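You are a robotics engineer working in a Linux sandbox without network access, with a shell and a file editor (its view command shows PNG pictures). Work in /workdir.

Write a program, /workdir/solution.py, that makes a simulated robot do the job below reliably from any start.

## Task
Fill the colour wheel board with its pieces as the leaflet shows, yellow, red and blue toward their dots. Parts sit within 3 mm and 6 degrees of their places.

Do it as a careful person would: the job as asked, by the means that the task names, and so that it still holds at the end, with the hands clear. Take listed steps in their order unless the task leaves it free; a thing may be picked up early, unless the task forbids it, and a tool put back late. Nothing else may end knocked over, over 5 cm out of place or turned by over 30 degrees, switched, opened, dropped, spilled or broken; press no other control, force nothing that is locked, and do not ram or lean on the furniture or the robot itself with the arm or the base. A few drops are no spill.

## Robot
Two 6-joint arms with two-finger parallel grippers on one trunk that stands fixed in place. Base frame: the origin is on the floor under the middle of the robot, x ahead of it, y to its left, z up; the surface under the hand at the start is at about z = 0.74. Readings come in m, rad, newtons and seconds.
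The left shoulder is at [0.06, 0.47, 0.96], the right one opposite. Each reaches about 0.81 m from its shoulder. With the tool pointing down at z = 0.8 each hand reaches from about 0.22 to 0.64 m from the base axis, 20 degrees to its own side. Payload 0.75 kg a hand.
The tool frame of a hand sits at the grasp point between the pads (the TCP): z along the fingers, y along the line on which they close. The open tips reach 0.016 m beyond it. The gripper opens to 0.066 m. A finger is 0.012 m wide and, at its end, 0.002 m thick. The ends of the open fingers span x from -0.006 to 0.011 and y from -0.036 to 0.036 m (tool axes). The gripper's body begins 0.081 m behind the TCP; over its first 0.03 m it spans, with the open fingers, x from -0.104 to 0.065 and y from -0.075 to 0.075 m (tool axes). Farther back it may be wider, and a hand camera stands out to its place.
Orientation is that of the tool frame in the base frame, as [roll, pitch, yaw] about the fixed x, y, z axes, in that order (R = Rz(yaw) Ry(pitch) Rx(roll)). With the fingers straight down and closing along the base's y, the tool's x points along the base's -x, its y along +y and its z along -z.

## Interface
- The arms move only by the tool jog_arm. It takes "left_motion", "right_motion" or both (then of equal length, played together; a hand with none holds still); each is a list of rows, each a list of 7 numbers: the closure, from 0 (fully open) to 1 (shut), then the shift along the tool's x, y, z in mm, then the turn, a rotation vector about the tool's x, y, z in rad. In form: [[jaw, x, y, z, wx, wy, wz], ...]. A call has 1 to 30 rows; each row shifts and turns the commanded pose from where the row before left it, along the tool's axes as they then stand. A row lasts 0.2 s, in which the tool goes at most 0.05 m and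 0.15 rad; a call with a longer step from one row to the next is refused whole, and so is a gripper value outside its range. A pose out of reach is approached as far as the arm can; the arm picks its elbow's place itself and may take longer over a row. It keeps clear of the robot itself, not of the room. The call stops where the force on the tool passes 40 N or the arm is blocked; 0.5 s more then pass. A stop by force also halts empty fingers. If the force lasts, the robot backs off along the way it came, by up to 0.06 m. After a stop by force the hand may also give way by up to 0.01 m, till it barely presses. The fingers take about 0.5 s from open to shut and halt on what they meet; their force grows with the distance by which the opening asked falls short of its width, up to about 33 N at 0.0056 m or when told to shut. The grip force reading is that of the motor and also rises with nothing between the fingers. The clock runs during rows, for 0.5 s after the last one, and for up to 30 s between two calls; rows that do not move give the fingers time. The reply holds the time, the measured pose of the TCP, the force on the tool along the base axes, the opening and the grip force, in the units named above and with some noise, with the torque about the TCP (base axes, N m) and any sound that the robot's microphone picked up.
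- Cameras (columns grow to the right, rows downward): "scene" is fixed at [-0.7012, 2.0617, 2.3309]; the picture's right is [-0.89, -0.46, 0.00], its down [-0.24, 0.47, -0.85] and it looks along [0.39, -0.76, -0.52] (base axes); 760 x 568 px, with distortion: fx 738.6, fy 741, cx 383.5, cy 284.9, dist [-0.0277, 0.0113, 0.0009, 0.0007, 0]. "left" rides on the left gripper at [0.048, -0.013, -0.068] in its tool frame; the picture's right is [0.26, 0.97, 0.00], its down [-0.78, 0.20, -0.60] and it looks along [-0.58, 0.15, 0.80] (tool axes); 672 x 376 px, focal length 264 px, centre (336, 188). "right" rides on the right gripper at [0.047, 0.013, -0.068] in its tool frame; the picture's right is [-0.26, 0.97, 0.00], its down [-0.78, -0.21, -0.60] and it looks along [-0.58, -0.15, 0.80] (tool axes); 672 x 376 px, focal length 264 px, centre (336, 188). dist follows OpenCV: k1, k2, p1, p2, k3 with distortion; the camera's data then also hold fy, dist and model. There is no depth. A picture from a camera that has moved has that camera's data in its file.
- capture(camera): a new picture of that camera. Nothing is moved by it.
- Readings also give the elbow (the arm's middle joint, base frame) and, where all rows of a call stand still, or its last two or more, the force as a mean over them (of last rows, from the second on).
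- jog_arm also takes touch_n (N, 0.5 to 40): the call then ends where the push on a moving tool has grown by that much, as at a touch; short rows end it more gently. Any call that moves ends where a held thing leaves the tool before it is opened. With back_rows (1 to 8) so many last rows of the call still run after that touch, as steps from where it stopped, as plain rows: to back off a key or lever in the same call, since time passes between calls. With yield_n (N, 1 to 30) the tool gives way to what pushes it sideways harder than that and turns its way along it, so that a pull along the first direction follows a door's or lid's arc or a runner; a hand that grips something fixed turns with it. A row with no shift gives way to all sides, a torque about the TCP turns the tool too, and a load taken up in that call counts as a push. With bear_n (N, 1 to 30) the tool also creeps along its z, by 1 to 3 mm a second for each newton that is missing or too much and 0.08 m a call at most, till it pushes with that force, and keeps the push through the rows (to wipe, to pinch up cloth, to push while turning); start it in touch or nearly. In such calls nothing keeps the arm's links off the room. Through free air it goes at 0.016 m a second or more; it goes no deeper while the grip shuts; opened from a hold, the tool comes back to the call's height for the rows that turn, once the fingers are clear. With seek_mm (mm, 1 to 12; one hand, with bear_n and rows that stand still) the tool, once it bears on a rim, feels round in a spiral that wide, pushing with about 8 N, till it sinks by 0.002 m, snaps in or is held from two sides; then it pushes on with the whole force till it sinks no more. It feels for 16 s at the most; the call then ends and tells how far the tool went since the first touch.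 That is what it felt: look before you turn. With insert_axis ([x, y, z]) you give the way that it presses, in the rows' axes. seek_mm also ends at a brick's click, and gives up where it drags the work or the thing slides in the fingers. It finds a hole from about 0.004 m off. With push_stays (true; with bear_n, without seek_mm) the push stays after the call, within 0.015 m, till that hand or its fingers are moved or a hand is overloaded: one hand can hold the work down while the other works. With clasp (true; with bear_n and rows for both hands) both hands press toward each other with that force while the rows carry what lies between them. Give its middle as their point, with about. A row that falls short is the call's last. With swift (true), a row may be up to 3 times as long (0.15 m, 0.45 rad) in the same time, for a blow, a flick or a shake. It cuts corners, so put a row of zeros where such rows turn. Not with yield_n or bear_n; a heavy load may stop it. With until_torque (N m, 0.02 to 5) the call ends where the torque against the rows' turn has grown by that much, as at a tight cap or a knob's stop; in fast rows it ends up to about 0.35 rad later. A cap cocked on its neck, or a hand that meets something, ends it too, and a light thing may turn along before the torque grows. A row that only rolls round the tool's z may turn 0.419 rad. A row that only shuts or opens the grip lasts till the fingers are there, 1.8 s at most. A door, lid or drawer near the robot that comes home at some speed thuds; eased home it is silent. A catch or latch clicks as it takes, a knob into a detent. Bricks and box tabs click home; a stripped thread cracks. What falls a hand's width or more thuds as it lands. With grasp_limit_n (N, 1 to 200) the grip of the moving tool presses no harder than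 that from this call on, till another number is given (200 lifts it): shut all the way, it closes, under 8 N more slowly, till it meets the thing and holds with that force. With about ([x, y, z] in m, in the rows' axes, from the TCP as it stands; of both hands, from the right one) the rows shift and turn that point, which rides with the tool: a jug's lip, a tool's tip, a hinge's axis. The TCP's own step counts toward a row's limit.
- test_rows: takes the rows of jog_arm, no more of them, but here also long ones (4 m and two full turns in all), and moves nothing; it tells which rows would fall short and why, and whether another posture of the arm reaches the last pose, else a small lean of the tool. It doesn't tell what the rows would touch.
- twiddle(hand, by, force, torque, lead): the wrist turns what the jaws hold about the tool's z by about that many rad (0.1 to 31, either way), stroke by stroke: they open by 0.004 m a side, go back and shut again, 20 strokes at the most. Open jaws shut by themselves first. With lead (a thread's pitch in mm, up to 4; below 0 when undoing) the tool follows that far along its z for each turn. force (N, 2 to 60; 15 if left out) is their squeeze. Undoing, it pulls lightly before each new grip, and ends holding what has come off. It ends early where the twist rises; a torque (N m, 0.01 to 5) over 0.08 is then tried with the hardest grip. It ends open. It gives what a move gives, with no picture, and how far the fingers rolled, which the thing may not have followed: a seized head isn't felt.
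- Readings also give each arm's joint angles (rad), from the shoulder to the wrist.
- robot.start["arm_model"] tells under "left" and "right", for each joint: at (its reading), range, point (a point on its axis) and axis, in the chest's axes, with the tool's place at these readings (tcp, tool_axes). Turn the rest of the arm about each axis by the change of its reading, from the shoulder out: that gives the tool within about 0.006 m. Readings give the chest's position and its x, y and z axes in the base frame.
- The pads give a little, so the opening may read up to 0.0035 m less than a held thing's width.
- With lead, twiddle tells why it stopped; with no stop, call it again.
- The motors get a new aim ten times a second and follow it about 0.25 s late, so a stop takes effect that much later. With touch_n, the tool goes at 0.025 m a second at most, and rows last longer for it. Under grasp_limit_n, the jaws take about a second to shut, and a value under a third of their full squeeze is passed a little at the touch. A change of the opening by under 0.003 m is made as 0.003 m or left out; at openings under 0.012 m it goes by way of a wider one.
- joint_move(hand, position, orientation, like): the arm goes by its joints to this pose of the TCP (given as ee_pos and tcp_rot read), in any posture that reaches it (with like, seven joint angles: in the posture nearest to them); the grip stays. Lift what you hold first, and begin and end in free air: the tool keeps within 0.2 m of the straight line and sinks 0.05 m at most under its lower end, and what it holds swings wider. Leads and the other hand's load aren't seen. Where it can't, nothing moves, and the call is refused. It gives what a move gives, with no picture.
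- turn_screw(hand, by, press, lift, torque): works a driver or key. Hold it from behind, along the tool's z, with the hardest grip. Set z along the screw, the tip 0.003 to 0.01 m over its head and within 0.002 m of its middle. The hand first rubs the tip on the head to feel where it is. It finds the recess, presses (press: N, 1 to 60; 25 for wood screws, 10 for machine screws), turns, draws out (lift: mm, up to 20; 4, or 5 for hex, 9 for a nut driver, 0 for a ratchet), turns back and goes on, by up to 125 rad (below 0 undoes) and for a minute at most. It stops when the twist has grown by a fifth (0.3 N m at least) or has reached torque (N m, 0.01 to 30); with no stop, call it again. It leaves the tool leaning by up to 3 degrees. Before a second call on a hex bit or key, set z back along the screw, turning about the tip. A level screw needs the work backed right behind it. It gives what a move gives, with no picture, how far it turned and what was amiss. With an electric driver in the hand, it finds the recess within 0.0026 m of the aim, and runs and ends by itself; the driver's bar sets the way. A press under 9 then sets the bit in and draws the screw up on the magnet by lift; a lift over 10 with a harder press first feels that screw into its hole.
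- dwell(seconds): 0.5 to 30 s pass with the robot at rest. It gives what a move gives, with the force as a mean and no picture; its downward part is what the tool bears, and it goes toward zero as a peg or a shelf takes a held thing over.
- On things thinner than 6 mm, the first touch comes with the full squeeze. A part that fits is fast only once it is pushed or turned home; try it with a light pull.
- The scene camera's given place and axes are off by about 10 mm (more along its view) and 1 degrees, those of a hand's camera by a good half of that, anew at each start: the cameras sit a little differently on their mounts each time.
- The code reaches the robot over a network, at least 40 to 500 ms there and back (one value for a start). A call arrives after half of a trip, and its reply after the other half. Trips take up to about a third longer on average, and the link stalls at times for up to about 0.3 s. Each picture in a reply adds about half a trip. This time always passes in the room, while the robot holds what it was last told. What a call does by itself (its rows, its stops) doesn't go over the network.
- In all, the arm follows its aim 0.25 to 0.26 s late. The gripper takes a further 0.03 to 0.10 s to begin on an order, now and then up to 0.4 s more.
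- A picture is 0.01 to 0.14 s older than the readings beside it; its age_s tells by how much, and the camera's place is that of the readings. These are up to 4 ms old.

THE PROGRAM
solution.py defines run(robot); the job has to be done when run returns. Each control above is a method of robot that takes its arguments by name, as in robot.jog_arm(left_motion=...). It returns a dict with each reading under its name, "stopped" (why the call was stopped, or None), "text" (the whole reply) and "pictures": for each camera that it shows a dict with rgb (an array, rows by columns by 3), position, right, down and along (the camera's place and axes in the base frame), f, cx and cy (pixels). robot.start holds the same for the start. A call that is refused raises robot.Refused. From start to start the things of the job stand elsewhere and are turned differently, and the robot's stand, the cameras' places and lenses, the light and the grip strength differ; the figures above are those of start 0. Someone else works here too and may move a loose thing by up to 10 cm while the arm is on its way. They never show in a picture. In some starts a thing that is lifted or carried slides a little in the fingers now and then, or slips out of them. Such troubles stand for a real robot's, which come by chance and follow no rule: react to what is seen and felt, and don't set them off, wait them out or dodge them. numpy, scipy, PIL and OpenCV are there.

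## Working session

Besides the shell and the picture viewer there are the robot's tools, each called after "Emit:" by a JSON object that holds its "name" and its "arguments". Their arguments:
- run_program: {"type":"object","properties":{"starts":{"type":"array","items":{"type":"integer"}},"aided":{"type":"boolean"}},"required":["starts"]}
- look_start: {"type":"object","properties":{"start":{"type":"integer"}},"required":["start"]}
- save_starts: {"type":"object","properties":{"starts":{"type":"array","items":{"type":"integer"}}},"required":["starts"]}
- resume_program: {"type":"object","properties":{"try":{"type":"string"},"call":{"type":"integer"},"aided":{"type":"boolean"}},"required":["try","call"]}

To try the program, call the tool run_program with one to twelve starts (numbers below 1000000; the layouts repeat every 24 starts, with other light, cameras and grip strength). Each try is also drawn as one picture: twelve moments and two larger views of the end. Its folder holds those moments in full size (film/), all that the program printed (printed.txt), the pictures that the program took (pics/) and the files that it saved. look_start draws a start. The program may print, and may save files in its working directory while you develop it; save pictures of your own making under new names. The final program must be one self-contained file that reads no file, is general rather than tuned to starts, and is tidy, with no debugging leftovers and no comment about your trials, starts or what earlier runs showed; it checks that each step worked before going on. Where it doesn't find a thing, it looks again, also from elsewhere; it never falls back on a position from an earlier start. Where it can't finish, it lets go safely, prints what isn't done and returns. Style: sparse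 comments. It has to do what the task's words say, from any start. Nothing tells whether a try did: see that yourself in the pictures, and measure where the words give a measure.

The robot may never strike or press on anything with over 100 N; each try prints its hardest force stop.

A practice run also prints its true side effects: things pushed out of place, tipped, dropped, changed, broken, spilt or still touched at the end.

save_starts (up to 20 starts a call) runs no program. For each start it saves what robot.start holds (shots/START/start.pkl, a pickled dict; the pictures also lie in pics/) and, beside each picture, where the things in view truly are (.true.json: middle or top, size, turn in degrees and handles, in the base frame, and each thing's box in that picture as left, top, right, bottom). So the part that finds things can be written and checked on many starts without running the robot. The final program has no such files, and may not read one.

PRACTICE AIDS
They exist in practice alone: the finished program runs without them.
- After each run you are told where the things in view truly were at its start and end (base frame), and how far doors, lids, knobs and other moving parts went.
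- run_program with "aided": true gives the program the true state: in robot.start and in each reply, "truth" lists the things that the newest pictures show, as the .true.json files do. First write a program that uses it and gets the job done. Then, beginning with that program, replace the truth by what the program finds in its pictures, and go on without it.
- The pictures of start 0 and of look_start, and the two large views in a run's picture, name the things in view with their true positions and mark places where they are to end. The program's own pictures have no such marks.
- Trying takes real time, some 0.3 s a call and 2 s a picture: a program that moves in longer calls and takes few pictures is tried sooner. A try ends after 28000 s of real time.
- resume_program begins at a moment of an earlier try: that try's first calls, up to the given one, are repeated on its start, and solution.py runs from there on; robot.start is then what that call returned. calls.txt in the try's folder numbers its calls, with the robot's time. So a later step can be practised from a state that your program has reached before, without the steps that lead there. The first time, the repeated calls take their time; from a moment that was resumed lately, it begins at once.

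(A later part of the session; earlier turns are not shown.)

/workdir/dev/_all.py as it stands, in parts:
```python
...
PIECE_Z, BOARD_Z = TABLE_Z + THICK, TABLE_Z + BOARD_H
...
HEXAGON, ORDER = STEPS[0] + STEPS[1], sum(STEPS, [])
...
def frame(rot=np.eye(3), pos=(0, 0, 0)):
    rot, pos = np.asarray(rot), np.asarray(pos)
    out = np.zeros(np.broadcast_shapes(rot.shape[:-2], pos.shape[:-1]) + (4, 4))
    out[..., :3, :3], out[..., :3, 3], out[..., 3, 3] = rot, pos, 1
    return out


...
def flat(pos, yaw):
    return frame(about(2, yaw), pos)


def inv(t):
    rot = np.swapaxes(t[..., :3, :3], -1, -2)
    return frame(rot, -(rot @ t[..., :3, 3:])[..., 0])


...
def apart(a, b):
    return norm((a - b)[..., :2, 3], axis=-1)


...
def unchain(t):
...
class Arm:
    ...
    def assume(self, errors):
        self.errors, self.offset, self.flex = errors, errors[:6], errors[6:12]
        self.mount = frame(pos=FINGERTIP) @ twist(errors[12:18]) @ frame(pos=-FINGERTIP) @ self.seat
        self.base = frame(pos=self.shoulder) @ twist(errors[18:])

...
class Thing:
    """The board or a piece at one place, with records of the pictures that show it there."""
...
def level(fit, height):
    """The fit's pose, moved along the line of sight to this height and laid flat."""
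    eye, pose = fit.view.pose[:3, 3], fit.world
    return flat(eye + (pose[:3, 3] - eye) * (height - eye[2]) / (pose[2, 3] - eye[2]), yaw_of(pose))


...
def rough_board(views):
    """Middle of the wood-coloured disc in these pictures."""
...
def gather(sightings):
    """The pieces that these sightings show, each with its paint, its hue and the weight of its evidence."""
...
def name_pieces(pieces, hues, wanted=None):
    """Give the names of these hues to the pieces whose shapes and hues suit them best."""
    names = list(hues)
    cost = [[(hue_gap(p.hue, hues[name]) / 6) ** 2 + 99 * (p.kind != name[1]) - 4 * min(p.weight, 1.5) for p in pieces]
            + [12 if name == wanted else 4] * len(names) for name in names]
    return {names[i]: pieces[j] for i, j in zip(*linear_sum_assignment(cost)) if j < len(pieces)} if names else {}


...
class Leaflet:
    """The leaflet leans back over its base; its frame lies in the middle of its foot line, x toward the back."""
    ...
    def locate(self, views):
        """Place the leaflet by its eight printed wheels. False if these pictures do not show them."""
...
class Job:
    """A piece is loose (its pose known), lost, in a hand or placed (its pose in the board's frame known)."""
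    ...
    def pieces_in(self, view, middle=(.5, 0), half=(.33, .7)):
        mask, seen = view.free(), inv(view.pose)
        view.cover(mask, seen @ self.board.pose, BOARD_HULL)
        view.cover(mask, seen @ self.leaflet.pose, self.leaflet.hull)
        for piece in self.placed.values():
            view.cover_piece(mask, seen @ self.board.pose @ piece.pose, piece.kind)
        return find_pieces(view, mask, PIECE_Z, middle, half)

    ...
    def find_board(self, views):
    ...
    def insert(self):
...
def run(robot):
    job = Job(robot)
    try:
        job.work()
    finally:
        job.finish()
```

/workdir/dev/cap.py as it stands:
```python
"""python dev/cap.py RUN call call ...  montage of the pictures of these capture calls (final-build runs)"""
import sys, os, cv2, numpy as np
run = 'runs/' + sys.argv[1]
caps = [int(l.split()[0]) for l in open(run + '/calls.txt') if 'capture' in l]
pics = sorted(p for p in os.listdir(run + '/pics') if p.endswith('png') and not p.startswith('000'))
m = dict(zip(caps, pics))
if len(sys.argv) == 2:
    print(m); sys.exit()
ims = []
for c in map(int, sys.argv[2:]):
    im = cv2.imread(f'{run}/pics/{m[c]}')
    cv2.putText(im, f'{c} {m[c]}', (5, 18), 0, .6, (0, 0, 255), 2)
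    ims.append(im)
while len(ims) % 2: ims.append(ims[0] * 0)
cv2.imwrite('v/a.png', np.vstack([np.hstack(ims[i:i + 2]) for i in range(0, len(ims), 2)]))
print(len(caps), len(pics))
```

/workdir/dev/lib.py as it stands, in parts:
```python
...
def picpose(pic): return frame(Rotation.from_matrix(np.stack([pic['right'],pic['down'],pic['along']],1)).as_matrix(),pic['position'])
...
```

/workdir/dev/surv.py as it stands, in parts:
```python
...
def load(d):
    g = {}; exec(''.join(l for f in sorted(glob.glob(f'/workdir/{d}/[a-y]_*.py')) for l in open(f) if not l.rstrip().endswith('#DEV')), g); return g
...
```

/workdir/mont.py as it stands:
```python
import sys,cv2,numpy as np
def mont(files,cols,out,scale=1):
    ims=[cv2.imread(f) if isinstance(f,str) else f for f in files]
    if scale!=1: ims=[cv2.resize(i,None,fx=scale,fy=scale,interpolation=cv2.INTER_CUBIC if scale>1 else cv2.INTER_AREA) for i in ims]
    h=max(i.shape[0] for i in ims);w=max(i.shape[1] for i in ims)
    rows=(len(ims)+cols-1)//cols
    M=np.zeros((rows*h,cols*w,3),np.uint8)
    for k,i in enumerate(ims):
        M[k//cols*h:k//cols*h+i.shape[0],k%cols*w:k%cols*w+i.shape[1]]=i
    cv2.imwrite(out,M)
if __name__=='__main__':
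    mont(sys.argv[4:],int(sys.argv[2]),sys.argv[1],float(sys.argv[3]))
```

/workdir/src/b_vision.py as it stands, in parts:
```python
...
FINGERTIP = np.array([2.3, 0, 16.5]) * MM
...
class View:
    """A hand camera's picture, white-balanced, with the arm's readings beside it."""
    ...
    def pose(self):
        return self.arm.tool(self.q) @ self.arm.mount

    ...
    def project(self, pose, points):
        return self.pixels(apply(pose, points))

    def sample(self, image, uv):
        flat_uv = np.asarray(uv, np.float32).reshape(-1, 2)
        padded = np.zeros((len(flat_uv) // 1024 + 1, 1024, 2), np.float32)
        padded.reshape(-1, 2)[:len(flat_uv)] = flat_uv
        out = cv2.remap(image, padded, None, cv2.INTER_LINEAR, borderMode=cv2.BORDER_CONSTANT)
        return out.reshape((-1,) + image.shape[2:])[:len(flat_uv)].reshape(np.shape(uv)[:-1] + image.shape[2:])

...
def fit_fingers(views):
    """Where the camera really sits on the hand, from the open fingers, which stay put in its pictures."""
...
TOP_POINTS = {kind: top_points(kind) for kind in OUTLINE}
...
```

```bash
cd /workdir && cat runs/030_start5250/pics/006_left.json; echo; python - <<'E'
import pickle,glob
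f=sorted(glob.glob('shots/*/start.pkl'))[0]
s=pickle.load(open(f,'rb'))
print(f,s.keys()); print({k:v for k,v in s['pictures']['left'].items() if k!='rgb'})
print(s['left_ee_pos'],s['left_tcp_rot'])
E
sed -n 1,60p src/d_scene.py; sed -n 175,218p src/c_arm.py; ls shots | wc -l; ls shots | tr '\n' ' '
```

```text
{"position": [0.3607, -0.0002, 0.9792], "right": [-0.0724, 0.9935, -0.0881], "down": [0.5736, 0.1138, 0.8111], "along": [0.8159, 0.0082, -0.5782], "f": 264.3, "cx": 336.0, "cy": 188.0, "age_s": 0.047}
shots/0/start.pkl dict_keys(['stopped', 'text', 'time', 'left_ee_pos', 'left_tcp_rot', 'left_contact_force', 'left_wrist_torque', 'left_grip_width', 'left_grasp_force', 'left_joint angles', 'left_elbow', 'right_ee_pos', 'right_tcp_rot', 'right_contact_force', 'right_wrist_torque', 'right_grip_width', 'right_grasp_force', 'right_joint angles', 'right_elbow', 'chest position', 'chest axes', 'pictures', 'arm_model'])
{'position': array([0.298 , 0.0653, 1.1112]), 'right': array([-0.2555,  0.9667,  0.0118]), 'down': array([0.7816, 0.1993, 0.5911]), 'along': array([ 0.569 ,  0.1602, -0.8065]), 'f': 264.3, 'cx': 336.0, 'cy': 188.0, 'age_s': 0.092}
[0.3451, 0.0783, 1.0424] [3.131, -0.009, 3.142]


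# ---------------------------------------------------------------- the scene

class Thing:
    """The board or a piece at one place, with records of the pictures that show it there."""

    def __init__(self, kind, pose, fits=()):
        self.kind, self.pose, self.records = kind, pose, []
        for fit in fits:
            self.record(fit)

    def record(self, fit):
        self.records.append((fit.view.arm, fit.view.q, inv(fit.pose), weights_of(fit, self.kind)))


def level(fit, height):
    """The fit's pose, moved along the line of sight to this height and laid flat."""
    eye, pose = fit.view.pose[:3, 3], fit.world
    return flat(eye + (pose[:3, 3] - eye) * (height - eye[2]) / (pose[2, 3] - eye[2]), yaw_of(pose))


def weights_of(fit, kind):
    spread = np.linalg.inv(fit.information / 2 + np.diag([400] * 3 + [10] * 3))
    sight = inv(fit.pose)[:3, 3] * (.002 if kind == 'board' else .015)
    spread += np.diag(np.square([.4 * MM] * 3 + [.2 * DEG if kind == 'board' else DEG] * 3))
    spread[:3, :3] += np.outer(sight, sight)
    return np.linalg.cholesky(np.linalg.inv(spread)).T


def calibrate(arms, things):
    """Adjust the arms' errors and the things' places till all pictures agree."""
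    things = [thing for thing in things if thing.records]
    records = [(k, arms.index(arm), *rest) for k, thing in enumerate(things) for arm, *rest in thing.records]
    owner, side, readings, unseen, weights = map(np.array, zip(*records))
    heights = [thing.pose[2, 3] for thing in things]
    count = len(arms) * len(DOUBT)

    def misses(x):
        cameras = np.zeros_like(unseen)
        for k, (arm, errors) in enumerate(zip(arms, x[:count].reshape(len(arms), -1))):
            arm.assume(errors * DOUBT)
            cameras[side == k] = arm.tool(readings[side == k]) @ arm.mount
        places = x[count:].reshape(-1, 3)
        poses = flat(np.c_[places[:, :2], heights], places[:, 2])
        for thing, pose in zip(things, poses):
            thing.pose = pose
        return (weights @ untwist(unseen @ inv(cameras) @ poses[owner])[..., None])[..., 0]

    x = np.concatenate([arm.errors / DOUBT for arm in arms] + [(*t.pose[:2, 3], yaw_of(t.pose)) for t in things])
    prior = np.r_[np.ones(count), np.zeros(len(x) - count)]
    for _ in range(4):
        miss = misses(x)
        slope = np.stack([(misses(x + 1e-6 * e) - miss) / 1e-6 for e in np.eye(len(x))], -1)
        size = norm(miss, axis=1)
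        trust = 1 / (1 + (size / max(4, 2 * np.median(size))) ** 2)
        x -= np.linalg.solve(np.einsum('n,nij,nik->jk', trust, slope, slope, optimize=True) + np.diag(prior + 1e-3),
                             np.einsum('n,nij,ni->j', trust, slope, miss) + prior * x)
        if abs(misses(x) - miss).max() < .5:
            break
        start = self.tool() if start is None else start
        return start @ twist(np.linspace(0, 1, 9)[1:, None] * untwist(inv(start) @ goal))

    def miss(self, goal):
        """How far the fingertips are from the goal, along and about the base's axes."""
        tool = self.tool()
        return np.r_[(apply(goal, FINGERTIP[None]) - apply(tool, FINGERTIP[None]))[0], untwist(goal @ inv(tool))[3:]]

    def slope(self):
        _, speed, spin = chain(self.q + self.offset)
        return np.c_[speed + np.cross(spin, self.tool()[:3, :3] @ FINGERTIP), spin].T

    def creep(self, miss, tolerance, force=np.zeros(3), rows=2):
        """A short move by those joints that do it most surely, ending with this extra force on the fingertips."""
        if norm(miss[:3]) > 35 * MM or norm(miss[3:]) > 20 * DEG:
            raise Setback('the hand is not where it should be')
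        slope, miss = self.slope() / tolerance[:, None], miss / tolerance
        slopes = slope * SUBSETS[:, None]
        steps = np.linalg.solve(slopes.mT @ slopes + np.eye(6) / .05 ** 2, slopes.mT @ miss[:, None])[..., 0]
        scatter = SUBSETS * (.001 + .15 * stick(self.q) * abs(np.sign(steps) - self.heading))
        cost = ((steps @ slope.T - miss) ** 2).sum(1) + (scatter ** 2 @ slope.T ** 2).sum(1)
        overrun = np.minimum(room_of(self.q + steps) - np.minimum(room_of(self.q), -JOINT_RESERVE), 0)
        cost += (overrun ** 2).sum(1) / .002 ** 2
        step = steps[cost.argmin()] / max(1, abs(steps[cost.argmin()]).max() / .25)
        heading = np.where(step != 0, np.sign(step), self.heading)
        start = self.aim + .85 * (heading - self.heading) * stick(self.q)
        end = start + step + force @ self.slope()[:3] / SPRING
        self.heading = heading
        self.play(np.vstack([np.linspace(start, end, rows + 1)[1:], end]))

    def settle(self, goal, tolerance, tries=6):
        for _ in range(tries):
            miss = self.miss(goal)
            if (abs(miss) < tolerance).all():
                return
            self.creep(miss, tolerance)

    def relax(self):
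        """Take back whatever the aim pushes with."""
        self.heading = np.clip((self.aim - self.bias - aim_for(self.q, 0)) / stick(self.q), -.5, .5)
        self.play(np.linspace(self.aim, aim_for(self.q, self.heading) + self.bias, 3)[1:])

    def grip(self, opening):
        self.play([self.aim], opening)
24
0 1 10 11 12 13 14 15 16 17 18 19 2 20 21 22 23 3 4 5 6 7 8 9 
```

```bash
cd /workdir && python dev/cap.py 030_start5250 5 7 11 13 24 26 30 32 | tail -1
```

```text
226 226
```

View /workdir/v/a.png

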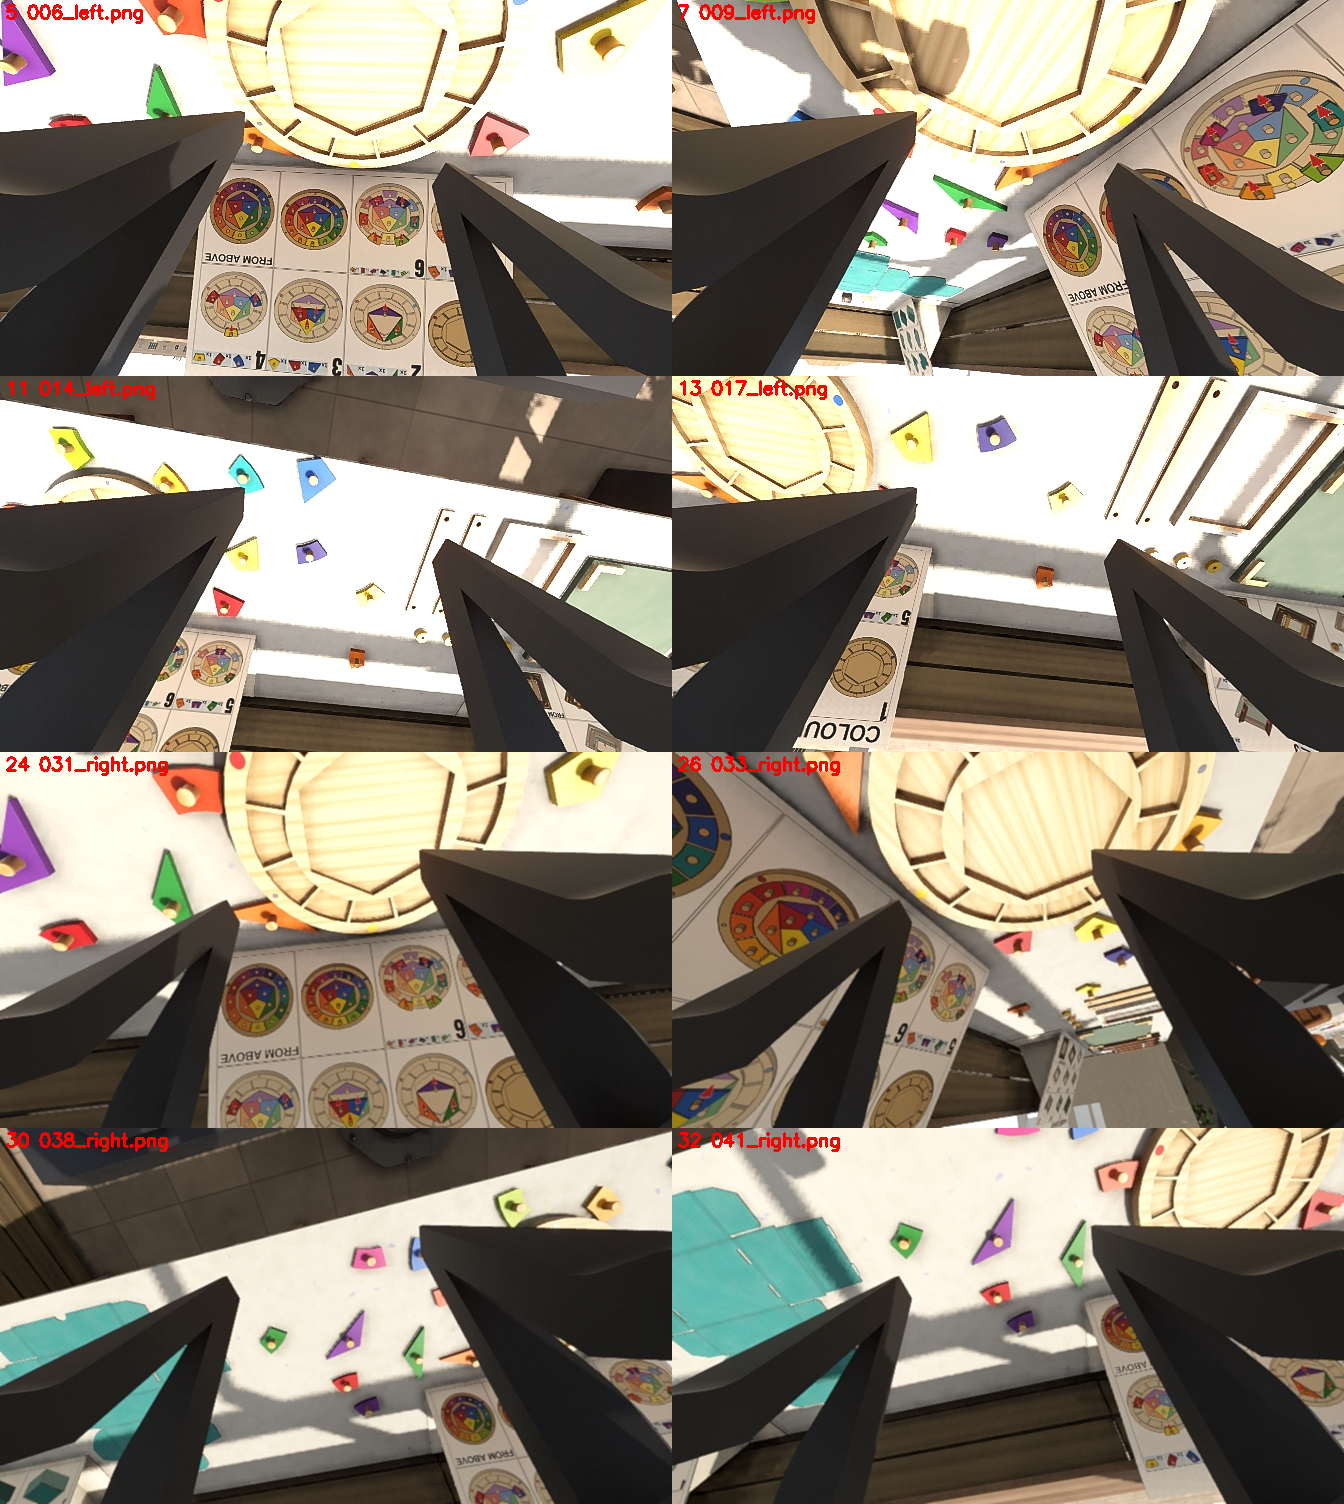

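Emit:
{"name": "save_starts", "arguments": {"starts": [5250]}}

```text
shots/5250: start.pkl, pics/000_scene.true.json, pics/000_right.true.json, pics/000_left.true.json
```

```bash
cd /workdir && cat > dev/resurv.py <<'E'
"""Rebuild the survey of any run from its saved pictures."""
import sys, os; sys.path.insert(0, '/workdir/dev')
from lib import *
def start_of(n):
    return pickle.load(open(f'/workdir/shots/{n}/start.pkl', 'rb'))
def pics_of(run):
    out = []
    for f in sorted(glob.glob(f'/workdir/runs/{run}/pics/*.png')):
        b = os.path.basename(f)
        if not b.startswith('000'): out.append((b[:-4].split('_')[1], f))
    return out
def read_pic(f):
    p = json.load(open(f[:-4] + '.json')); p['rgb'] = cv2.imread(f)[..., ::-1].copy(); return p
class Fake:
    Refused = Refused
    def __init__(s, n): s.start = start_of(n)
    def joint_move(s, **kw): raise Refused()
def view_at(job, hand, f):
    arm = job.arms[hand == 'right']; p = read_pic(f); st = arm.robot.start
    tool = frame(Rotation.from_euler('xyz', st[hand + '_tcp_rot']).as_matrix(), st[hand + '_ee_pos'])
    t = picpose(p) @ inv(inv(tool) @ picpose(st['pictures'][hand])); t[:3, 3] -= arm.shoulder
    arm.q = unchain(t); v = View(p, arm); v.file = os.path.basename(f); v.raw = p['rgb']; return v
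def survey_views(run):
    job = Job(Fake(int(run.split('start')[1]))); pics = pics_of(run)
    for v, a in zip(job.views, job.arms): v.file = '000_' + a.hand; v.raw = a.robot.start['pictures'][a.hand]['rgb']
    calls = [l.split() for l in open(f'/workdir/runs/{run}/calls.txt')]
    n = 0
    for a, b in zip(calls, calls[1:]):
        n += a[3] == 'capture'
        if a[3] == 'capture' and float(b[1]) - float(a[1]) > 12: break
    return job, [view_at(job, h, f) for h, f in pics[:n]]
def resurvey(run):
    job, views = survey_views(run)
    job.board = Thing('board', flat(rough_board(job.views), 0)); job.landmarks = [job.board]
    close, wide = [], job.views[:2]
    for arm in dict.fromkeys(v.arm for v in views):
        mine = [v for v in views if v.arm is arm]
        close += mine[:3]; wide += mine[3:]
        arm.seat = inv(fit_fingers([v for v in close + wide if v.arm is arm]).pose @ frame(pos=-FINGERTIP)); arm.assume(arm.errors)
    job.views = wide + close; job.find_board(close + wide)
    job.leaflet = Leaflet(job.board); job.leaflet.locate(job.views)
    return job
if __name__ == '__main__':
    job = resurvey(sys.argv[1]); S = [s for v in job.views for s in job.pieces_in(v)]
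    pieces = gather(S); named = {id(p): n for n, p in name_pieces(pieces, job.hues).items()}
    for p in sorted(pieces, key=lambda p: (p.kind, p.hue)):
        print(p.kind, (p.pose[:2, 3] * 1e3).round(), 'hue %.1f w %.2f' % (p.hue, p.weight), named.get(id(p)))
        if p.kind == 'segment' and 20 < p.hue < 100:
            for s in S:
                if apart(level(s.fit, PIECE_Z), p.pose) < .022:
                    v = s.fit.view; uv = v.project(s.fit.pose, TOP_POINTS[s.kind])
                    print('     ', v.file, s.kind, 'hue %.1f sat %.2f w %.2f' % (s.hue, abs(s.paint), s.weight), np.median(v.sample(v.raw, uv), 0), 'burnt %.2f' % v.sample(v.burnt, uv).mean())
E
OMP_NUM_THREADS=1 python dev/resurv.py 030_start5250; ls runs | tr '\n' ' '
```

```text
kite [329. 286.] hue -144.2 w 1.25 ('blue', 'kite')
kite [582. 153.] hue -3.3 w 2.60 ('red', 'kite')
kite [476. 188.] hue 66.2 w 3.37 ('yellow', 'kite')
segment [343. 187.] hue -173.7 w 2.94 ('turquoise', 'segment')
segment [ 378. -187.] hue -141.6 w 3.31 ('blue', 'segment')
segment [452. 294.] hue -116.9 w 1.42 ('indigo', 'segment')
segment [ 665. -328.] hue -89.4 w 2.51 ('violet', 'segment')
segment [ 366. -267.] hue -36.8 w 3.29 ('magenta', 'segment')
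segment [ 592. -356.] hue -1.6 w 4.59 ('red', 'segment')
segment [ 457. -150.] hue 9.8 w 3.69 ('vermilion', 'segment')
segment [684. 421.] hue 21.3 w 2.87 ('orange', 'segment')
      014_left.png segment hue 21.6 sat 0.63 w 0.47 [193.5  94.   41. ] burnt 0.02
      017_left.png segment hue 21.2 sat 0.63 w 0.43 [173.  82.  36.] burnt 0.06
      019_left.png segment hue 20.9 sat 0.60 w 0.40 [182.   90.5  42. ] burnt 0.09
      024_left.png segment hue 21.3 sat 0.61 w 0.65 [176.  83.  37.] burnt 0.10
      027_left.png segment hue 21.9 sat 0.59 w 0.57 [178.  84.  38.] burnt 0.07
      046_right.png segment hue 16.9 sat 0.30 w 0.18 [138.  90.  67.] burnt 0.01
      048_right.png segment hue 15.9 sat 0.24 w 0.17 [130.   99.5  81.5] burnt 0.00
      006_left.png segment hue 19.1 sat 0.56 w 0.01 [157.  77.  41.] burnt 0.09
segment [373.  79.] hue 60.2 w 2.60 ('yellow', 'segment')
      000_left segment hue 65.2 sat 0.36 w 0.66 [255. 254. 142.] burnt 0.88
      000_right segment hue 46.0 sat 0.26 w 0.05 [255.  228.5 162. ] burnt 0.83
      014_left.png segment hue 65.3 sat 0.48 w 0.28 [254.  250.5  96. ] burnt 0.56
      022_left.png segment hue 38.1 sat 0.59 w 0.04 [176.5 115.   57.5] burnt 0.02
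      024_left.png segment hue 66.3 sat 0.53 w 0.67 [255.  250.5  94. ] burnt 0.88
      027_left.png segment hue 70.9 sat 0.48 w 0.41 [255. 250.  97.] burnt 0.78
      038_right.png segment hue 37.7 sat 0.42 w 0.20 [254. 218. 141.] burnt 0.62
      046_right.png segment hue 40.6 sat 0.58 w 0.08 [248.  197.   93.5] burnt 0.37
      048_right.png segment hue 41.2 sat 0.51 w 0.12 [237. 187.  95.] burnt 0.01
      051_right.png segment hue 39.6 sat 0.56 w 0.11 [242.  193.  105.5] burnt 0.17
segment [342. -51.] hue 69.3 w 4.82 None
      000_left segment hue 68.1 sat 0.58 w 0.64 [241. 254.  83.] burnt 0.79
      000_right segment hue 72.1 sat 0.42 w 0.72 [220. 238. 114.] burnt 0.01
      014_left.png segment hue 65.4 sat 0.60 w 0.68 [254. 255.  79.] burnt 0.85
      024_left.png segment hue 68.1 sat 0.57 w 0.41 [247. 253.  83.] burnt 0.67
      027_left.png segment hue 71.4 sat 0.53 w 0.05 [251. 253.  87.] burnt 0.66
      038_right.png segment hue 72.0 sat 0.32 w 0.60 [232. 242. 144.] burnt 0.07
      048_right.png segment hue 71.4 sat 0.55 w 0.14 [195.5 216.   97.5] burnt 0.00
      051_right.png segment hue 72.3 sat 0.52 w 0.30 [199. 221.  79.] burnt 0.00
      012_left.png segment hue 68.4 sat 0.60 w 0.62 [251. 255.  74.] burnt 0.83
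      036_right.png segment hue 71.7 sat 0.61 w 0.65 [188. 212.  57.] burnt 0.00
segment [521. 414.] hue 72.7 w 1.53 ('lime', 'segment')
      024_left.png segment hue 72.2 sat 0.33 w 0.43 [255. 255. 140.] burnt 0.78
      027_left.png segment hue 78.5 sat 0.32 w 0.64 [255. 255. 135.] burnt 0.92
      046_right.png segment hue 62.2 sat 0.28 w 0.27 [253.  244.  135.5] burnt 0.46
      048_right.png segment hue 55.6 sat 0.20 w 0.19 [243.  229.5 130. ] burnt 0.26
segment [ 465. -462.] hue 122.0 w 1.68 ('green', 'segment')
triangle [ 498. -330.] hue -83.7 w 5.14 ('violet', 'triangle')
triangle [ 594. -119.] hue 22.9 w 1.96 ('orange', 'triangle')
triangle [ 564. -217.] hue 123.6 w 5.24 ('green', 'triangle')
003_start5 004_start0 005_start0 006_start0 006_start24 007_start0 008_start0 008_start24 009_start0 010_start0 011_start0 011_start12 011_start17 011_start22 011_start3 011_start5 012_start0 012_start22 013_start0 013_start14 013_start18 013_start21 013_start5 013_start6 014_start14 014_start6 015_start14 017_start1 017_start14 017_start18 017_start21 017_start22 017_start23 017_start3 017_start7 018_start50 018_start52 018_start56 018_start57 018_start58 018_start59 018_start61 018_start63 019_start60 019_start64 019_start65 019_start67 019_start68 019_start69 019_start71 020_start1102 020_start240 020_start363 020_start486 020_start609 020_start734 020_start858 020_start981 021_start1201 021_start1322 021_start1444 021_start1565 021_start1687 021_start1808 021_start1930 021_start2051 022_start1444 023_start2172 023_start2293 023_start2415 023_start2536 023_start2657 023_start2779 023_start2900 023_start3023 024_start2172 024_start2900 025_start2900 026_start2900 027_start2900 028_start2900 029_start1444 029_start2172 029_start2900 029_start3140 029_start3261 029_start3382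 029_start3503 029_start3624 030_start4800 030_start4875 030_start4950 030_start5025 030_start5100 030_start5175 030_start5250 030_start5325 
```

Emit:
{"name": "save_starts", "arguments": {"starts": [50,52,56,57,58,59,60,61,63,64,65,67,68,69,71,240,363,486,609,734]}}

```text
shots/50: start.pkl, pics/000_scene.true.json, pics/000_right.true.json, pics/000_left.true.json
shots/52: start.pkl, pics/000_scene.true.json, pics/000_right.true.json, pics/000_left.true.json
shots/56: start.pkl, pics/000_scene.true.json, pics/000_right.true.json, pics/000_left.true.json
shots/57: start.pkl, pics/000_scene.true.json, pics/000_right.true.json, pics/000_left.true.json
shots/58: start.pkl, pics/000_scene.true.json, pics/000_right.true.json, pics/000_left.true.json
shots/59: start.pkl, pics/000_scene.true.json, pics/000_right.true.json, pics/000_left.true.json
shots/60: start.pkl, pics/000_scene.true.json, pics/000_right.true.json, pics/000_left.true.json
shots/61: start.pkl, pics/000_scene.true.json, pics/000_right.true.json, pics/000_left.true.json
shots/63: start.pkl, pics/000_scene.true.json, pics/000_right.true.json, pics/000_left.true.json
shots/64: start.pkl, pics/000_scene.true.json, pics/000_right.true.json, pics/000_left.true.json
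shots/65: start.pkl, pics/000_scene.true.json, pics/000_right.true.json, pics/000_left.true.json
shots/67: start.pkl, pics/000_scene.true.json, pics/000_right.true.json, pics/000_left.true.json
shots/68: start.pkl, pics/000_scene.true.json, pics/000_right.true.json, pics/000_left.true.json
shots/69: start.pkl, pics/000_scene.true.json, pics/000_right.true.json, pics/000_left.true.json
shots/71: start.pkl, pics/000_scene.true.json, pics/000_right.true.json, pics/000_left.true.json
shots/240: start.pkl, pics/000_scene.true.json, pics/000_right.true.json, pics/000_left.true.json
shots/363: start.pkl, pics/000_scene.true.json, pics/000_right.true.json, pics/000_left.true.json
shots/486: start.pkl, pics/000_scene.true.json, pics/000_right.true.json, pics/000_left.true.json
shots/609: start.pkl, pics/000_scene.true.json, pics/000_right.true.json, pics/000_left.true.json
shots/734: start.pkl, pics/000_scene.true.json, pics/000_right.true.json, pics/000_left.true.json
```

Emit:
{"name": "save_starts", "arguments": {"starts": [858,981,1102,1201,1322,1444,1565,1687,1808,1930,2051,2172,2293,2415,2536,2657,2779,2900,3023,3140]}}

```text
shots/858: start.pkl, pics/000_scene.true.json, pics/000_right.true.json, pics/000_left.true.json
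shots/981: start.pkl, pics/000_scene.true.json, pics/000_right.true.json, pics/000_left.true.json
shots/1102: start.pkl, pics/000_scene.true.json, pics/000_right.true.json, pics/000_left.true.json
shots/1201: start.pkl, pics/000_scene.true.json, pics/000_right.true.json, pics/000_left.true.json
shots/1322: start.pkl, pics/000_scene.true.json, pics/000_right.true.json, pics/000_left.true.json
shots/1444: start.pkl, pics/000_scene.true.json, pics/000_right.true.json, pics/000_left.true.json
shots/1565: start.pkl, pics/000_scene.true.json, pics/000_right.true.json, pics/000_left.true.json
shots/1687: start.pkl, pics/000_scene.true.json, pics/000_right.true.json, pics/000_left.true.json
shots/1808: start.pkl, pics/000_scene.true.json, pics/000_right.true.json, pics/000_left.true.json
shots/1930: start.pkl, pics/000_scene.true.json, pics/000_right.true.json, pics/000_left.true.json
shots/2051: start.pkl, pics/000_scene.true.json, pics/000_right.true.json, pics/000_left.true.json
shots/2172: start.pkl, pics/000_scene.true.json, pics/000_right.true.json, pics/000_left.true.json
shots/2293: start.pkl, pics/000_scene.true.json, pics/000_right.true.json, pics/000_left.true.json
shots/2415: start.pkl, pics/000_scene.true.json, pics/000_right.true.json, pics/000_left.true.json
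shots/2536: start.pkl, pics/000_scene.true.json, pics/000_right.true.json, pics/000_left.true.json
shots/2657: start.pkl, pics/000_scene.true.json, pics/000_right.true.json, pics/000_left.true.json
shots/2779: start.pkl, pics/000_scene.true.json, pics/000_right.true.json, pics/000_left.true.json
shots/2900: start.pkl, pics/000_scene.true.json, pics/000_right.true.json, pics/000_left.true.json
shots/3023: start.pkl, pics/000_scene.true.json, pics/000_right.true.json, pics/000_left.true.json
shots/3140: start.pkl, pics/000_scene.true.json, pics/000_right.true.json, pics/000_left.true.json
```

Emit:
{"name": "save_starts", "arguments": {"starts": [3261,3382,3503,3624,4800,4875,4950,5025,5100,5175,5325,6000,6001,6002,6003,6004,6005,6006,6007,6008]}}

```text
shots/3261: start.pkl, pics/000_scene.true.json, pics/000_right.true.json, pics/000_left.true.json
shots/3382: start.pkl, pics/000_scene.true.json, pics/000_right.true.json, pics/000_left.true.json
shots/3503: start.pkl, pics/000_scene.true.json, pics/000_right.true.json, pics/000_left.true.json
shots/3624: start.pkl, pics/000_scene.true.json, pics/000_right.true.json, pics/000_left.true.json
shots/4800: start.pkl, pics/000_scene.true.json, pics/000_right.true.json, pics/000_left.true.json
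shots/4875: start.pkl, pics/000_scene.true.json, pics/000_right.true.json, pics/000_left.true.json
shots/4950: start.pkl, pics/000_scene.true.json, pics/000_right.true.json, pics/000_left.true.json
shots/5025: start.pkl, pics/000_scene.true.json, pics/000_right.true.json, pics/000_left.true.json
shots/5100: start.pkl, pics/000_scene.true.json, pics/000_right.true.json, pics/000_left.true.json
shots/5175: start.pkl, pics/000_scene.true.json, pics/000_right.true.json, pics/000_left.true.json
shots/5325: start.pkl, pics/000_scene.true.json, pics/000_right.true.json, pics/000_left.true.json
shots/6000: start.pkl, pics/000_scene.true.json, pics/000_right.true.json, pics/000_left.true.json
shots/6001: start.pkl, pics/000_scene.true.json, pics/000_right.true.json, pics/000_left.true.json
shots/6002: start.pkl, pics/000_scene.true.json, pics/000_right.true.json, pics/000_left.true.json
shots/6003: start.pkl, pics/000_scene.true.json, pics/000_right.true.json, pics/000_left.true.json
shots/6004: start.pkl, pics/000_scene.true.json, pics/000_right.true.json, pics/000_left.true.json
shots/6005: start.pkl, pics/000_scene.true.json, pics/000_right.true.json, pics/000_left.true.json
shots/6006: start.pkl, pics/000_scene.true.json, pics/000_right.true.json, pics/000_left.true.json
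shots/6007: start.pkl, pics/000_scene.true.json, pics/000_right.true.json, pics/000_left.true.json
shots/6008: start.pkl, pics/000_scene.true.json, pics/000_right.true.json, pics/000_left.true.json
```

```bash
cd /workdir; df -h . | tail -1; nproc; free -g | head -2; cat shots/5250/pics/000_scene.true.json | head -c 900; echo; python - <<'E'
import json
for n in range(24):
    t={x['name'] for c in ('scene','left','right') for x in json.load(open(f'shots/{n}/pics/000_{c}.true.json'))}
    print(n,len(t),end='; ')
E
```

```text
/dev/vda        252G  8.4G   73G  11% /
2
               total        used        free      shared  buff/cache   available
Mem:               3           0           3           0           0           3
{"time_s": 0.0, "things": [{"name": "yellow segment", "centre": [0.516, 0.413, 0.752], "size": [0.053, 0.033, 0.025], "yaw": -47.0, "tilt": 0, "foot_top_z": [0.74, 0.765], "box": [273, 188, 285, 202]}, {"name": "amber segment", "centre": [0.37, 0.078, 0.753], "size": [0.053, 0.033, 0.026], "yaw": 38.0, "tilt": 0, "foot_top_z": [0.74, 0.766], "box": [291, 299, 313, 321]}, {"name": "orange segment", "centre": [0.679, 0.423, 0.752], "size": [0.053, 0.033, 0.025], "yaw": -169.0, "tilt": 0, "foot_top_z": [0.74, 0.765], "box": [316, 159, 337, 175]}, {"name": "vermilion segment", "centre": [0.457, -0.149, 0.753], "size": [0.053, 0.033, 0.026], "yaw": 87.0, "tilt": 0, "foot_top_z": [0.74, 0.766], "box": [392, 350, 419, 374]}, {"name": "red segment", "centre": [0.591, -0.355, 0.752], "size": [0.053, 0.033, 0.025], "yaw": 99.0, "tilt": 0, "foot_top_z": [0.74, 0.765], "box": [516, 383, 546, 409]}, Traceback (most recent call last):
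  File "<stdin>", line 3, in <module>
TypeError: string indices must be integers, not 'str'
```

```bash
cd /workdir && cat > dev/coldump.py <<'E'
import sys; sys.path.insert(0, '/workdir/dev')
from resurv import *
def layout(n):
    t = {}
    for d in os.listdir('/workdir/shots'):
        if int(d) % 24 == n % 24:
            for c in ('scene', 'left', 'right'):
                for x in json.load(open(f'/workdir/shots/{d}/pics/000_{c}.true.json'))['things']:
                    nm = tuple(x['name'].split())
                    if nm in ORDER: t[nm] = np.array(x['centre'][:2])
    return t
if __name__ == '__main__':
  os.makedirs('/workdir/cases/col', exist_ok=True)
  for run in sys.argv[1:]:
    try: job = resurvey(run)
    except Exception as e: print(run, 'ERR', repr(e)); continue
    T = layout(int(run.split('start')[1])); out = []
    for v in job.views:
        for s in job.pieces_in(v):
            xy = level(s.fit, PIECE_Z)[:2, 3]; nm = min(T, key=lambda k: norm(T[k] - xy))
            out.append(dict(file=v.file, hand=v.arm.hand, kind=s.kind, pose=s.fit.pose, info=s.fit.information, cam=v.pose, weight=s.weight, score=s.score, hue=s.hue, paint=s.paint, xy=xy,
                            true=nm if norm(T[nm] - xy) < .025 else None, fscore=s.fit.score))
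    views = {v.file: dict(raw=cv2.imencode('.png', np.ascontiguousarray(v.raw))[1], white=np.median(cv2.GaussianBlur(np.float32(v.raw), (0, 0), .6) / np.maximum(v.im, 1e-3), (0, 1)), f=v.f, centre=v.centre, mount=v.arm.mount, width=v.width) for v in job.views}
    pickle.dump((out, views, T), open(f'/workdir/cases/col/{run}.pkl', 'wb')); print(run, len(T), len(out), sum(o['true'] is None for o in out), flush=True)
E
R=$(ls runs | grep -E '^(017|018|019|020|021|023|029|030)_' | grep -v -E '029_start(2172|2900|1444)'); echo $R | wc -w
export OMP_NUM_THREADS=1; echo $R | tr ' ' '\n' | xargs -P 2 -n 8 python dev/coldump.py > v/coldump.txt 2>&1; tr '\n' ';' < v/coldump.txt
```

```text
60
Still running in the background as job /tmp/bash_jobs.1000/1a2b6323c599 (pid 10033).
```

Emit:
{"name": "save_starts", "arguments": {"starts": [6009,6010,6011,6012,6013,6014,6015,6016,6017,6018,6019,6020,6021,6022,6023,6024,6025,6026,6027,6028]}}

```text
shots/6009: start.pkl, pics/000_scene.true.json, pics/000_right.true.json, pics/000_left.true.json
shots/6010: start.pkl, pics/000_scene.true.json, pics/000_right.true.json, pics/000_left.true.json
shots/6011: start.pkl, pics/000_scene.true.json, pics/000_right.true.json, pics/000_left.true.json
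shots/6012: start.pkl, pics/000_scene.true.json, pics/000_right.true.json, pics/000_left.true.json
shots/6013: start.pkl, pics/000_scene.true.json, pics/000_right.true.json, pics/000_left.true.json
shots/6014: start.pkl, pics/000_scene.true.json, pics/000_right.true.json, pics/000_left.true.json
shots/6015: start.pkl, pics/000_scene.true.json, pics/000_right.true.json, pics/000_left.true.json
shots/6016: start.pkl, pics/000_scene.true.json, pics/000_right.true.json, pics/000_left.true.json
shots/6017: start.pkl, pics/000_scene.true.json, pics/000_right.true.json, pics/000_left.true.json
shots/6018: start.pkl, pics/000_scene.true.json, pics/000_right.true.json, pics/000_left.true.json
shots/6019: start.pkl, pics/000_scene.true.json, pics/000_right.true.json, pics/000_left.true.json
shots/6020: start.pkl, pics/000_scene.true.json, pics/000_right.true.json, pics/000_left.true.json
shots/6021: start.pkl, pics/000_scene.true.json, pics/000_right.true.json, pics/000_left.true.json
shots/6022: start.pkl, pics/000_scene.true.json, pics/000_right.true.json, pics/000_left.true.json
shots/6023: start.pkl, pics/000_scene.true.json, pics/000_right.true.json, pics/000_left.true.json
shots/6024: start.pkl, pics/000_scene.true.json, pics/000_right.true.json, pics/000_left.true.json
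shots/6025: start.pkl, pics/000_scene.true.json, pics/000_right.true.json, pics/000_left.true.json
shots/6026: start.pkl, pics/000_scene.true.json, pics/000_right.true.json, pics/000_left.true.json
shots/6027: start.pkl, pics/000_scene.true.json, pics/000_right.true.json, pics/000_left.true.json
shots/6028: start.pkl, pics/000_scene.true.json, pics/000_right.true.json, pics/000_left.true.json
```

Emit:
{"name": "save_starts", "arguments": {"starts": [6029,6030,6031,6032,6033,6034,6035,6036,6037,6038,6039,6040,6041,6042,6043,6044,6045,6046,6047,6048]}}

```text
shots/6029: start.pkl, pics/000_scene.true.json, pics/000_right.true.json, pics/000_left.true.json
shots/6030: start.pkl, pics/000_scene.true.json, pics/000_right.true.json, pics/000_left.true.json
shots/6031: start.pkl, pics/000_scene.true.json, pics/000_right.true.json, pics/000_left.true.json
shots/6032: start.pkl, pics/000_scene.true.json, pics/000_right.true.json, pics/000_left.true.json
shots/6033: start.pkl, pics/000_scene.true.json, pics/000_right.true.json, pics/000_left.true.json
shots/6034: start.pkl, pics/000_scene.true.json, pics/000_right.true.json, pics/000_left.true.json
shots/6035: start.pkl, pics/000_scene.true.json, pics/000_right.true.json, pics/000_left.true.json
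shots/6036: start.pkl, pics/000_scene.true.json, pics/000_right.true.json, pics/000_left.true.json
shots/6037: start.pkl, pics/000_scene.true.json, pics/000_right.true.json, pics/000_left.true.json
shots/6038: start.pkl, pics/000_scene.true.json, pics/000_right.true.json, pics/000_left.true.json
shots/6039: start.pkl, pics/000_scene.true.json, pics/000_right.true.json, pics/000_left.true.json
shots/6040: start.pkl, pics/000_scene.true.json, pics/000_right.true.json, pics/000_left.true.json
shots/6041: start.pkl, pics/000_scene.true.json, pics/000_right.true.json, pics/000_left.true.json
shots/6042: start.pkl, pics/000_scene.true.json, pics/000_right.true.json, pics/000_left.true.json
shots/6043: start.pkl, pics/000_scene.true.json, pics/000_right.true.json, pics/000_left.true.json
shots/6044: start.pkl, pics/000_scene.true.json, pics/000_right.true.json, pics/000_left.true.json
shots/6045: start.pkl, pics/000_scene.true.json, pics/000_right.true.json, pics/000_left.true.json
shots/6046: start.pkl, pics/000_scene.true.json, pics/000_right.true.json, pics/000_left.true.json
shots/6047: start.pkl, pics/000_scene.true.json, pics/000_right.true.json, pics/000_left.true.json
shots/6048: start.pkl, pics/000_scene.true.json, pics/000_right.true.json, pics/000_left.true.json
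```

Emit:
{"name": "save_starts", "arguments": {"starts": [6049,6050,6051,6052,6053,6054,6055,6056,6057,6058,6059,6060,6061,6062,6063,6064,6065,6066,6067,6068]}}

```text
shots/6049: start.pkl, pics/000_scene.true.json, pics/000_right.true.json, pics/000_left.true.json
shots/6050: start.pkl, pics/000_scene.true.json, pics/000_right.true.json, pics/000_left.true.json
shots/6051: start.pkl, pics/000_scene.true.json, pics/000_right.true.json, pics/000_left.true.json
shots/6052: start.pkl, pics/000_scene.true.json, pics/000_right.true.json, pics/000_left.true.json
shots/6053: start.pkl, pics/000_scene.true.json, pics/000_right.true.json, pics/000_left.true.json
shots/6054: start.pkl, pics/000_scene.true.json, pics/000_right.true.json, pics/000_left.true.json
shots/6055: start.pkl, pics/000_scene.true.json, pics/000_right.true.json, pics/000_left.true.json
shots/6056: start.pkl, pics/000_scene.true.json, pics/000_right.true.json, pics/000_left.true.json
shots/6057: start.pkl, pics/000_scene.true.json, pics/000_right.true.json, pics/000_left.true.json
shots/6058: start.pkl, pics/000_scene.true.json, pics/000_right.true.json, pics/000_left.true.json
shots/6059: start.pkl, pics/000_scene.true.json, pics/000_right.true.json, pics/000_left.true.json
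shots/6060: start.pkl, pics/000_scene.true.json, pics/000_right.true.json, pics/000_left.true.json
shots/6061: start.pkl, pics/000_scene.true.json, pics/000_right.true.json, pics/000_left.true.json
shots/6062: start.pkl, pics/000_scene.true.json, pics/000_right.true.json, pics/000_left.true.json
shots/6063: start.pkl, pics/000_scene.true.json, pics/000_right.true.json, pics/000_left.true.json
shots/6064: start.pkl, pics/000_scene.true.json, pics/000_right.true.json, pics/000_left.true.json
shots/6065: start.pkl, pics/000_scene.true.json, pics/000_right.true.json, pics/000_left.true.json
shots/6066: start.pkl, pics/000_scene.true.json, pics/000_right.true.json, pics/000_left.true.json
shots/6067: start.pkl, pics/000_scene.true.json, pics/000_right.true.json, pics/000_left.true.json
shots/6068: start.pkl, pics/000_scene.true.json, pics/000_right.true.json, pics/000_left.true.json
```

Emit:
{"name": "save_starts", "arguments": {"starts": [6069,6070,6071,6072,6073,6074,6075,6076,6077,6078,6079,6080,6081,6082,6083,6084,6085,6086,6087,6088]}}

```text
shots/6069: start.pkl, pics/000_scene.true.json, pics/000_right.true.json, pics/000_left.true.json
shots/6070: start.pkl, pics/000_scene.true.json, pics/000_right.true.json, pics/000_left.true.json
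shots/6071: start.pkl, pics/000_scene.true.json, pics/000_right.true.json, pics/000_left.true.json
shots/6072: start.pkl, pics/000_scene.true.json, pics/000_right.true.json, pics/000_left.true.json
shots/6073: start.pkl, pics/000_scene.true.json, pics/000_right.true.json, pics/000_left.true.json
shots/6074: start.pkl, pics/000_scene.true.json, pics/000_right.true.json, pics/000_left.true.json
shots/6075: start.pkl, pics/000_scene.true.json, pics/000_right.true.json, pics/000_left.true.json
shots/6076: start.pkl, pics/000_scene.true.json, pics/000_right.true.json, pics/000_left.true.json
shots/6077: start.pkl, pics/000_scene.true.json, pics/000_right.true.json, pics/000_left.true.json
shots/6078: start.pkl, pics/000_scene.true.json, pics/000_right.true.json, pics/000_left.true.json
shots/6079: start.pkl, pics/000_scene.true.json, pics/000_right.true.json, pics/000_left.true.json
shots/6080: start.pkl, pics/000_scene.true.json, pics/000_right.true.json, pics/000_left.true.json
shots/6081: start.pkl, pics/000_scene.true.json, pics/000_right.true.json, pics/000_left.true.json
shots/6082: start.pkl, pics/000_scene.true.json, pics/000_right.true.json, pics/000_left.true.json
shots/6083: start.pkl, pics/000_scene.true.json, pics/000_right.true.json, pics/000_left.true.json
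shots/6084: start.pkl, pics/000_scene.true.json, pics/000_right.true.json, pics/000_left.true.json
shots/6085: start.pkl, pics/000_scene.true.json, pics/000_right.true.json, pics/000_left.true.json
shots/6086: start.pkl, pics/000_scene.true.json, pics/000_right.true.json, pics/000_left.true.json
shots/6087: start.pkl, pics/000_scene.true.json, pics/000_right.true.json, pics/000_left.true.json
shots/6088: start.pkl, pics/000_scene.true.json, pics/000_right.true.json, pics/000_left.true.json
```

```bash
cd /workdir; tr '\n' ';' < v/coldump.txt; echo; python - <<'E'
import os,cv2,numpy as np
rows=[]
for d in sorted(os.listdir('shots'),key=int):
    r=[int(d)]
    for c in ('left','right','scene'):
        im=cv2.imread(f'shots/{d}/pics/000_{c}.png')[...,::-1]
        if c!='scene': im=im[:200]
        px=im.reshape(-1,3).astype(float); b=px[px.sum(1)>=np.percentile(px.sum(1),80)]
        r+=[(px[:,:2].min(1)>250).mean(),*np.median(b,0)]
    rows.append(r)
a=np.array(rows); np.set_printoptions(suppress=True,precision=2,linewidth=200)
print(len(a)); print('burnt L/R pct',np.percentile(a[:,[1,5]],[25,50,75,90,97]))
print('brightest');print(a[np.argsort(-(a[:,1]+a[:,5]))[:16]])
print('darkest');print(a[np.argsort(np.minimum(a[:,3],a[:,7]))[:6]])
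cast=np.maximum(abs(np.log(a[:,2]/a[:,4])),abs(np.log(a[:,6]/a[:,8])))
print('cast');print(a[np.argsort(-cast)[:6]])
E
```

```text
017_start1 ERR FileNotFoundError(2, 'No such file or directory');017_start14 ERR FileNotFoundError(2, 'No such file or directory');017_start18 ERR FileNotFoundError(2, 'No such file or directory');017_start21 ERR FileNotFoundError(2, 'No such file or directory');017_start22 16 139 23;017_start23 ERR FileNotFoundError(2, 'No such file or directory');017_start3 ERR FileNotFoundError(2, 'No such file or directory');017_start7 ERR FileNotFoundError(2, 'No such file or directory');018_start50 17 171 16;019_start60 16 158 27;018_start52 16 155 25;018_start56 16 166 32;019_start64 16 169 35;018_start57 16 156 25;019_start65 16 157 31;018_start58 16 153 25;019_start67 16 175 26;019_start68 17 141 13;018_start59 16 150 21;018_start61 16 176 23;019_start69 16 175 27;018_start63 16 167 24;019_start71 17 128 12;020_start1102 16 138 24;020_start240 16 154 23;020_start363 16 162 24;021_start1322 17 168 17;021_start1444 16 156 28;020_start486 16 164 27;021_start1565 16 155 29;020_start609 16 167 24;021_start1687 16 165 21;020_start734 17 165 16;021_start1808 16 156 31;020_start858 17 164 13;021_start1930 16 159 25;020_start981 16 160 26;021_start2051 16 152 23;021_start1201 16 156 20;023_start2172 16 147 23;023_start2293 16 165 27;029_start3261 16 171 36;023_start2415 16 163 26;029_start3382 16 133 20;023_start2536 16 171 35;029_start3503 17 122 14;023_start2657 16 156 31;029_start3624 16 147 22;023_start2779 16 158 19;023_start2900 17 148 16;030_start4800 16 154 23;023_start3023 17 125 9;030_start4875 16 142 19;029_start3140 17 149 14;030_start4950 16 166 32;030_start5100 16 157 24;030_start5025 16 176 29;030_start5175 16 163 25;030_start5250 17 162 18;030_start5325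 16 171 26;
165
burnt L/R pct [0.   0.   0.   0.04 0.32]
brightest
[[6052.      0.59  255.    255.    255.      0.21  255.    254.    248.      0.01  245.    235.    222.  ]
 [ 240.      0.47  255.    255.    255.      0.05  249.    245.    239.      0.    211.    215.    214.  ]
 [2172.      0.51  255.    255.    255.      0.01  247.    241.    226.      0.24  255.    255.    255.  ]
 [6023.      0.52  255.    255.    255.      0.    223.    206.    184.      0.    204.    195.    177.  ]
 [5250.      0.51  255.    255.    255.      0.    247.    239.    223.      0.03  254.    241.    221.  ]
 [6024.      0.03  244.    236.    216.      0.45  255.    255.    255.      0.    179.    184.    175.  ]
 [6017.      0.37  255.    255.    251.      0.1   248.    248.    239.      0.01  243.    236.    225.  ]
 [6073.      0.01  235.    244.    253.      0.39  255.    255.    255.      0.01  240.    240.    243.  ]
 [6079.      0.    226.    216.    209.      0.39  255.    255.    255.      0.02  238.    238.    231.  ]
 [5025.      0.    212.    212.    197.      0.34  255.    255.    246.      0.    227.    213.    195.  ]
 [6049.      0.    228.    224.    222.      0.32  254.    255.    255.      0.    235.    233.    236.  ]
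 [ 981.      0.    215.    217.    212.      0.28  255.    255.    254.      0.    227.    209.    194.  ]
 [6086.      0.27  255.    255.    255.      0.    229.    225.    220.      0.    204.    202.    194.  ]
 [6063.      0.19  253.    254.    253.      0.    206.    212.    217.      0.    211.    217.    221.  ]
 [3140.      0.    203.    204.    200.      0.18  255.    253.    244.      0.    200.    210.    213.  ]
 [6051.      0.12  252.    251.    237.      0.05  247.    245.    230.      0.    241.    229.    207.  ]]
darkest
[[  17.      0.    147.    151.    150.      0.    220.    225.    218.      0.    201.    199.    190.  ]
 [6029.      0.    206.    201.    187.      0.    160.    156.    143.      0.    207.    210.    200.  ]
 [6009.      0.    178.    164.    151.      0.01  232.    227.    214.      0.    238.    225.    206.  ]
 [  13.      0.    217.    202.    189.      0.    170.    165.    156.      0.    199.    194.    188.  ]
 [  69.      0.    186.    183.    172.      0.    170.    168.    161.      0.    180.    177.    169.  ]
 [6012.      0.    176.    175.    167.      0.    211.    203.    193.      0.    167.    174.    168.  ]]
cast
[[6008.      0.    213.    208.    192.      0.    251.    222.    191.      0.    210.    195.    175.  ]
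 [6010.      0.    228.    226.    218.      0.    232.    205.    179.      0.    231.    228.    223.  ]
 [6057.      0.    204.    199.    190.      0.    213.    189.    170.      0.    185.    190.    188.  ]
 [6058.      0.03  237.    233.    215.      0.    232.    214.    188.      0.    201.    200.    190.  ]
 [1322.      0.    180.    177.    161.      0.    199.    188.    163.      0.    193.    187.    169.  ]
 [6081.      0.    192.    194.    186.      0.    234.    216.    192.      0.    173.    167.    152.  ]]
```

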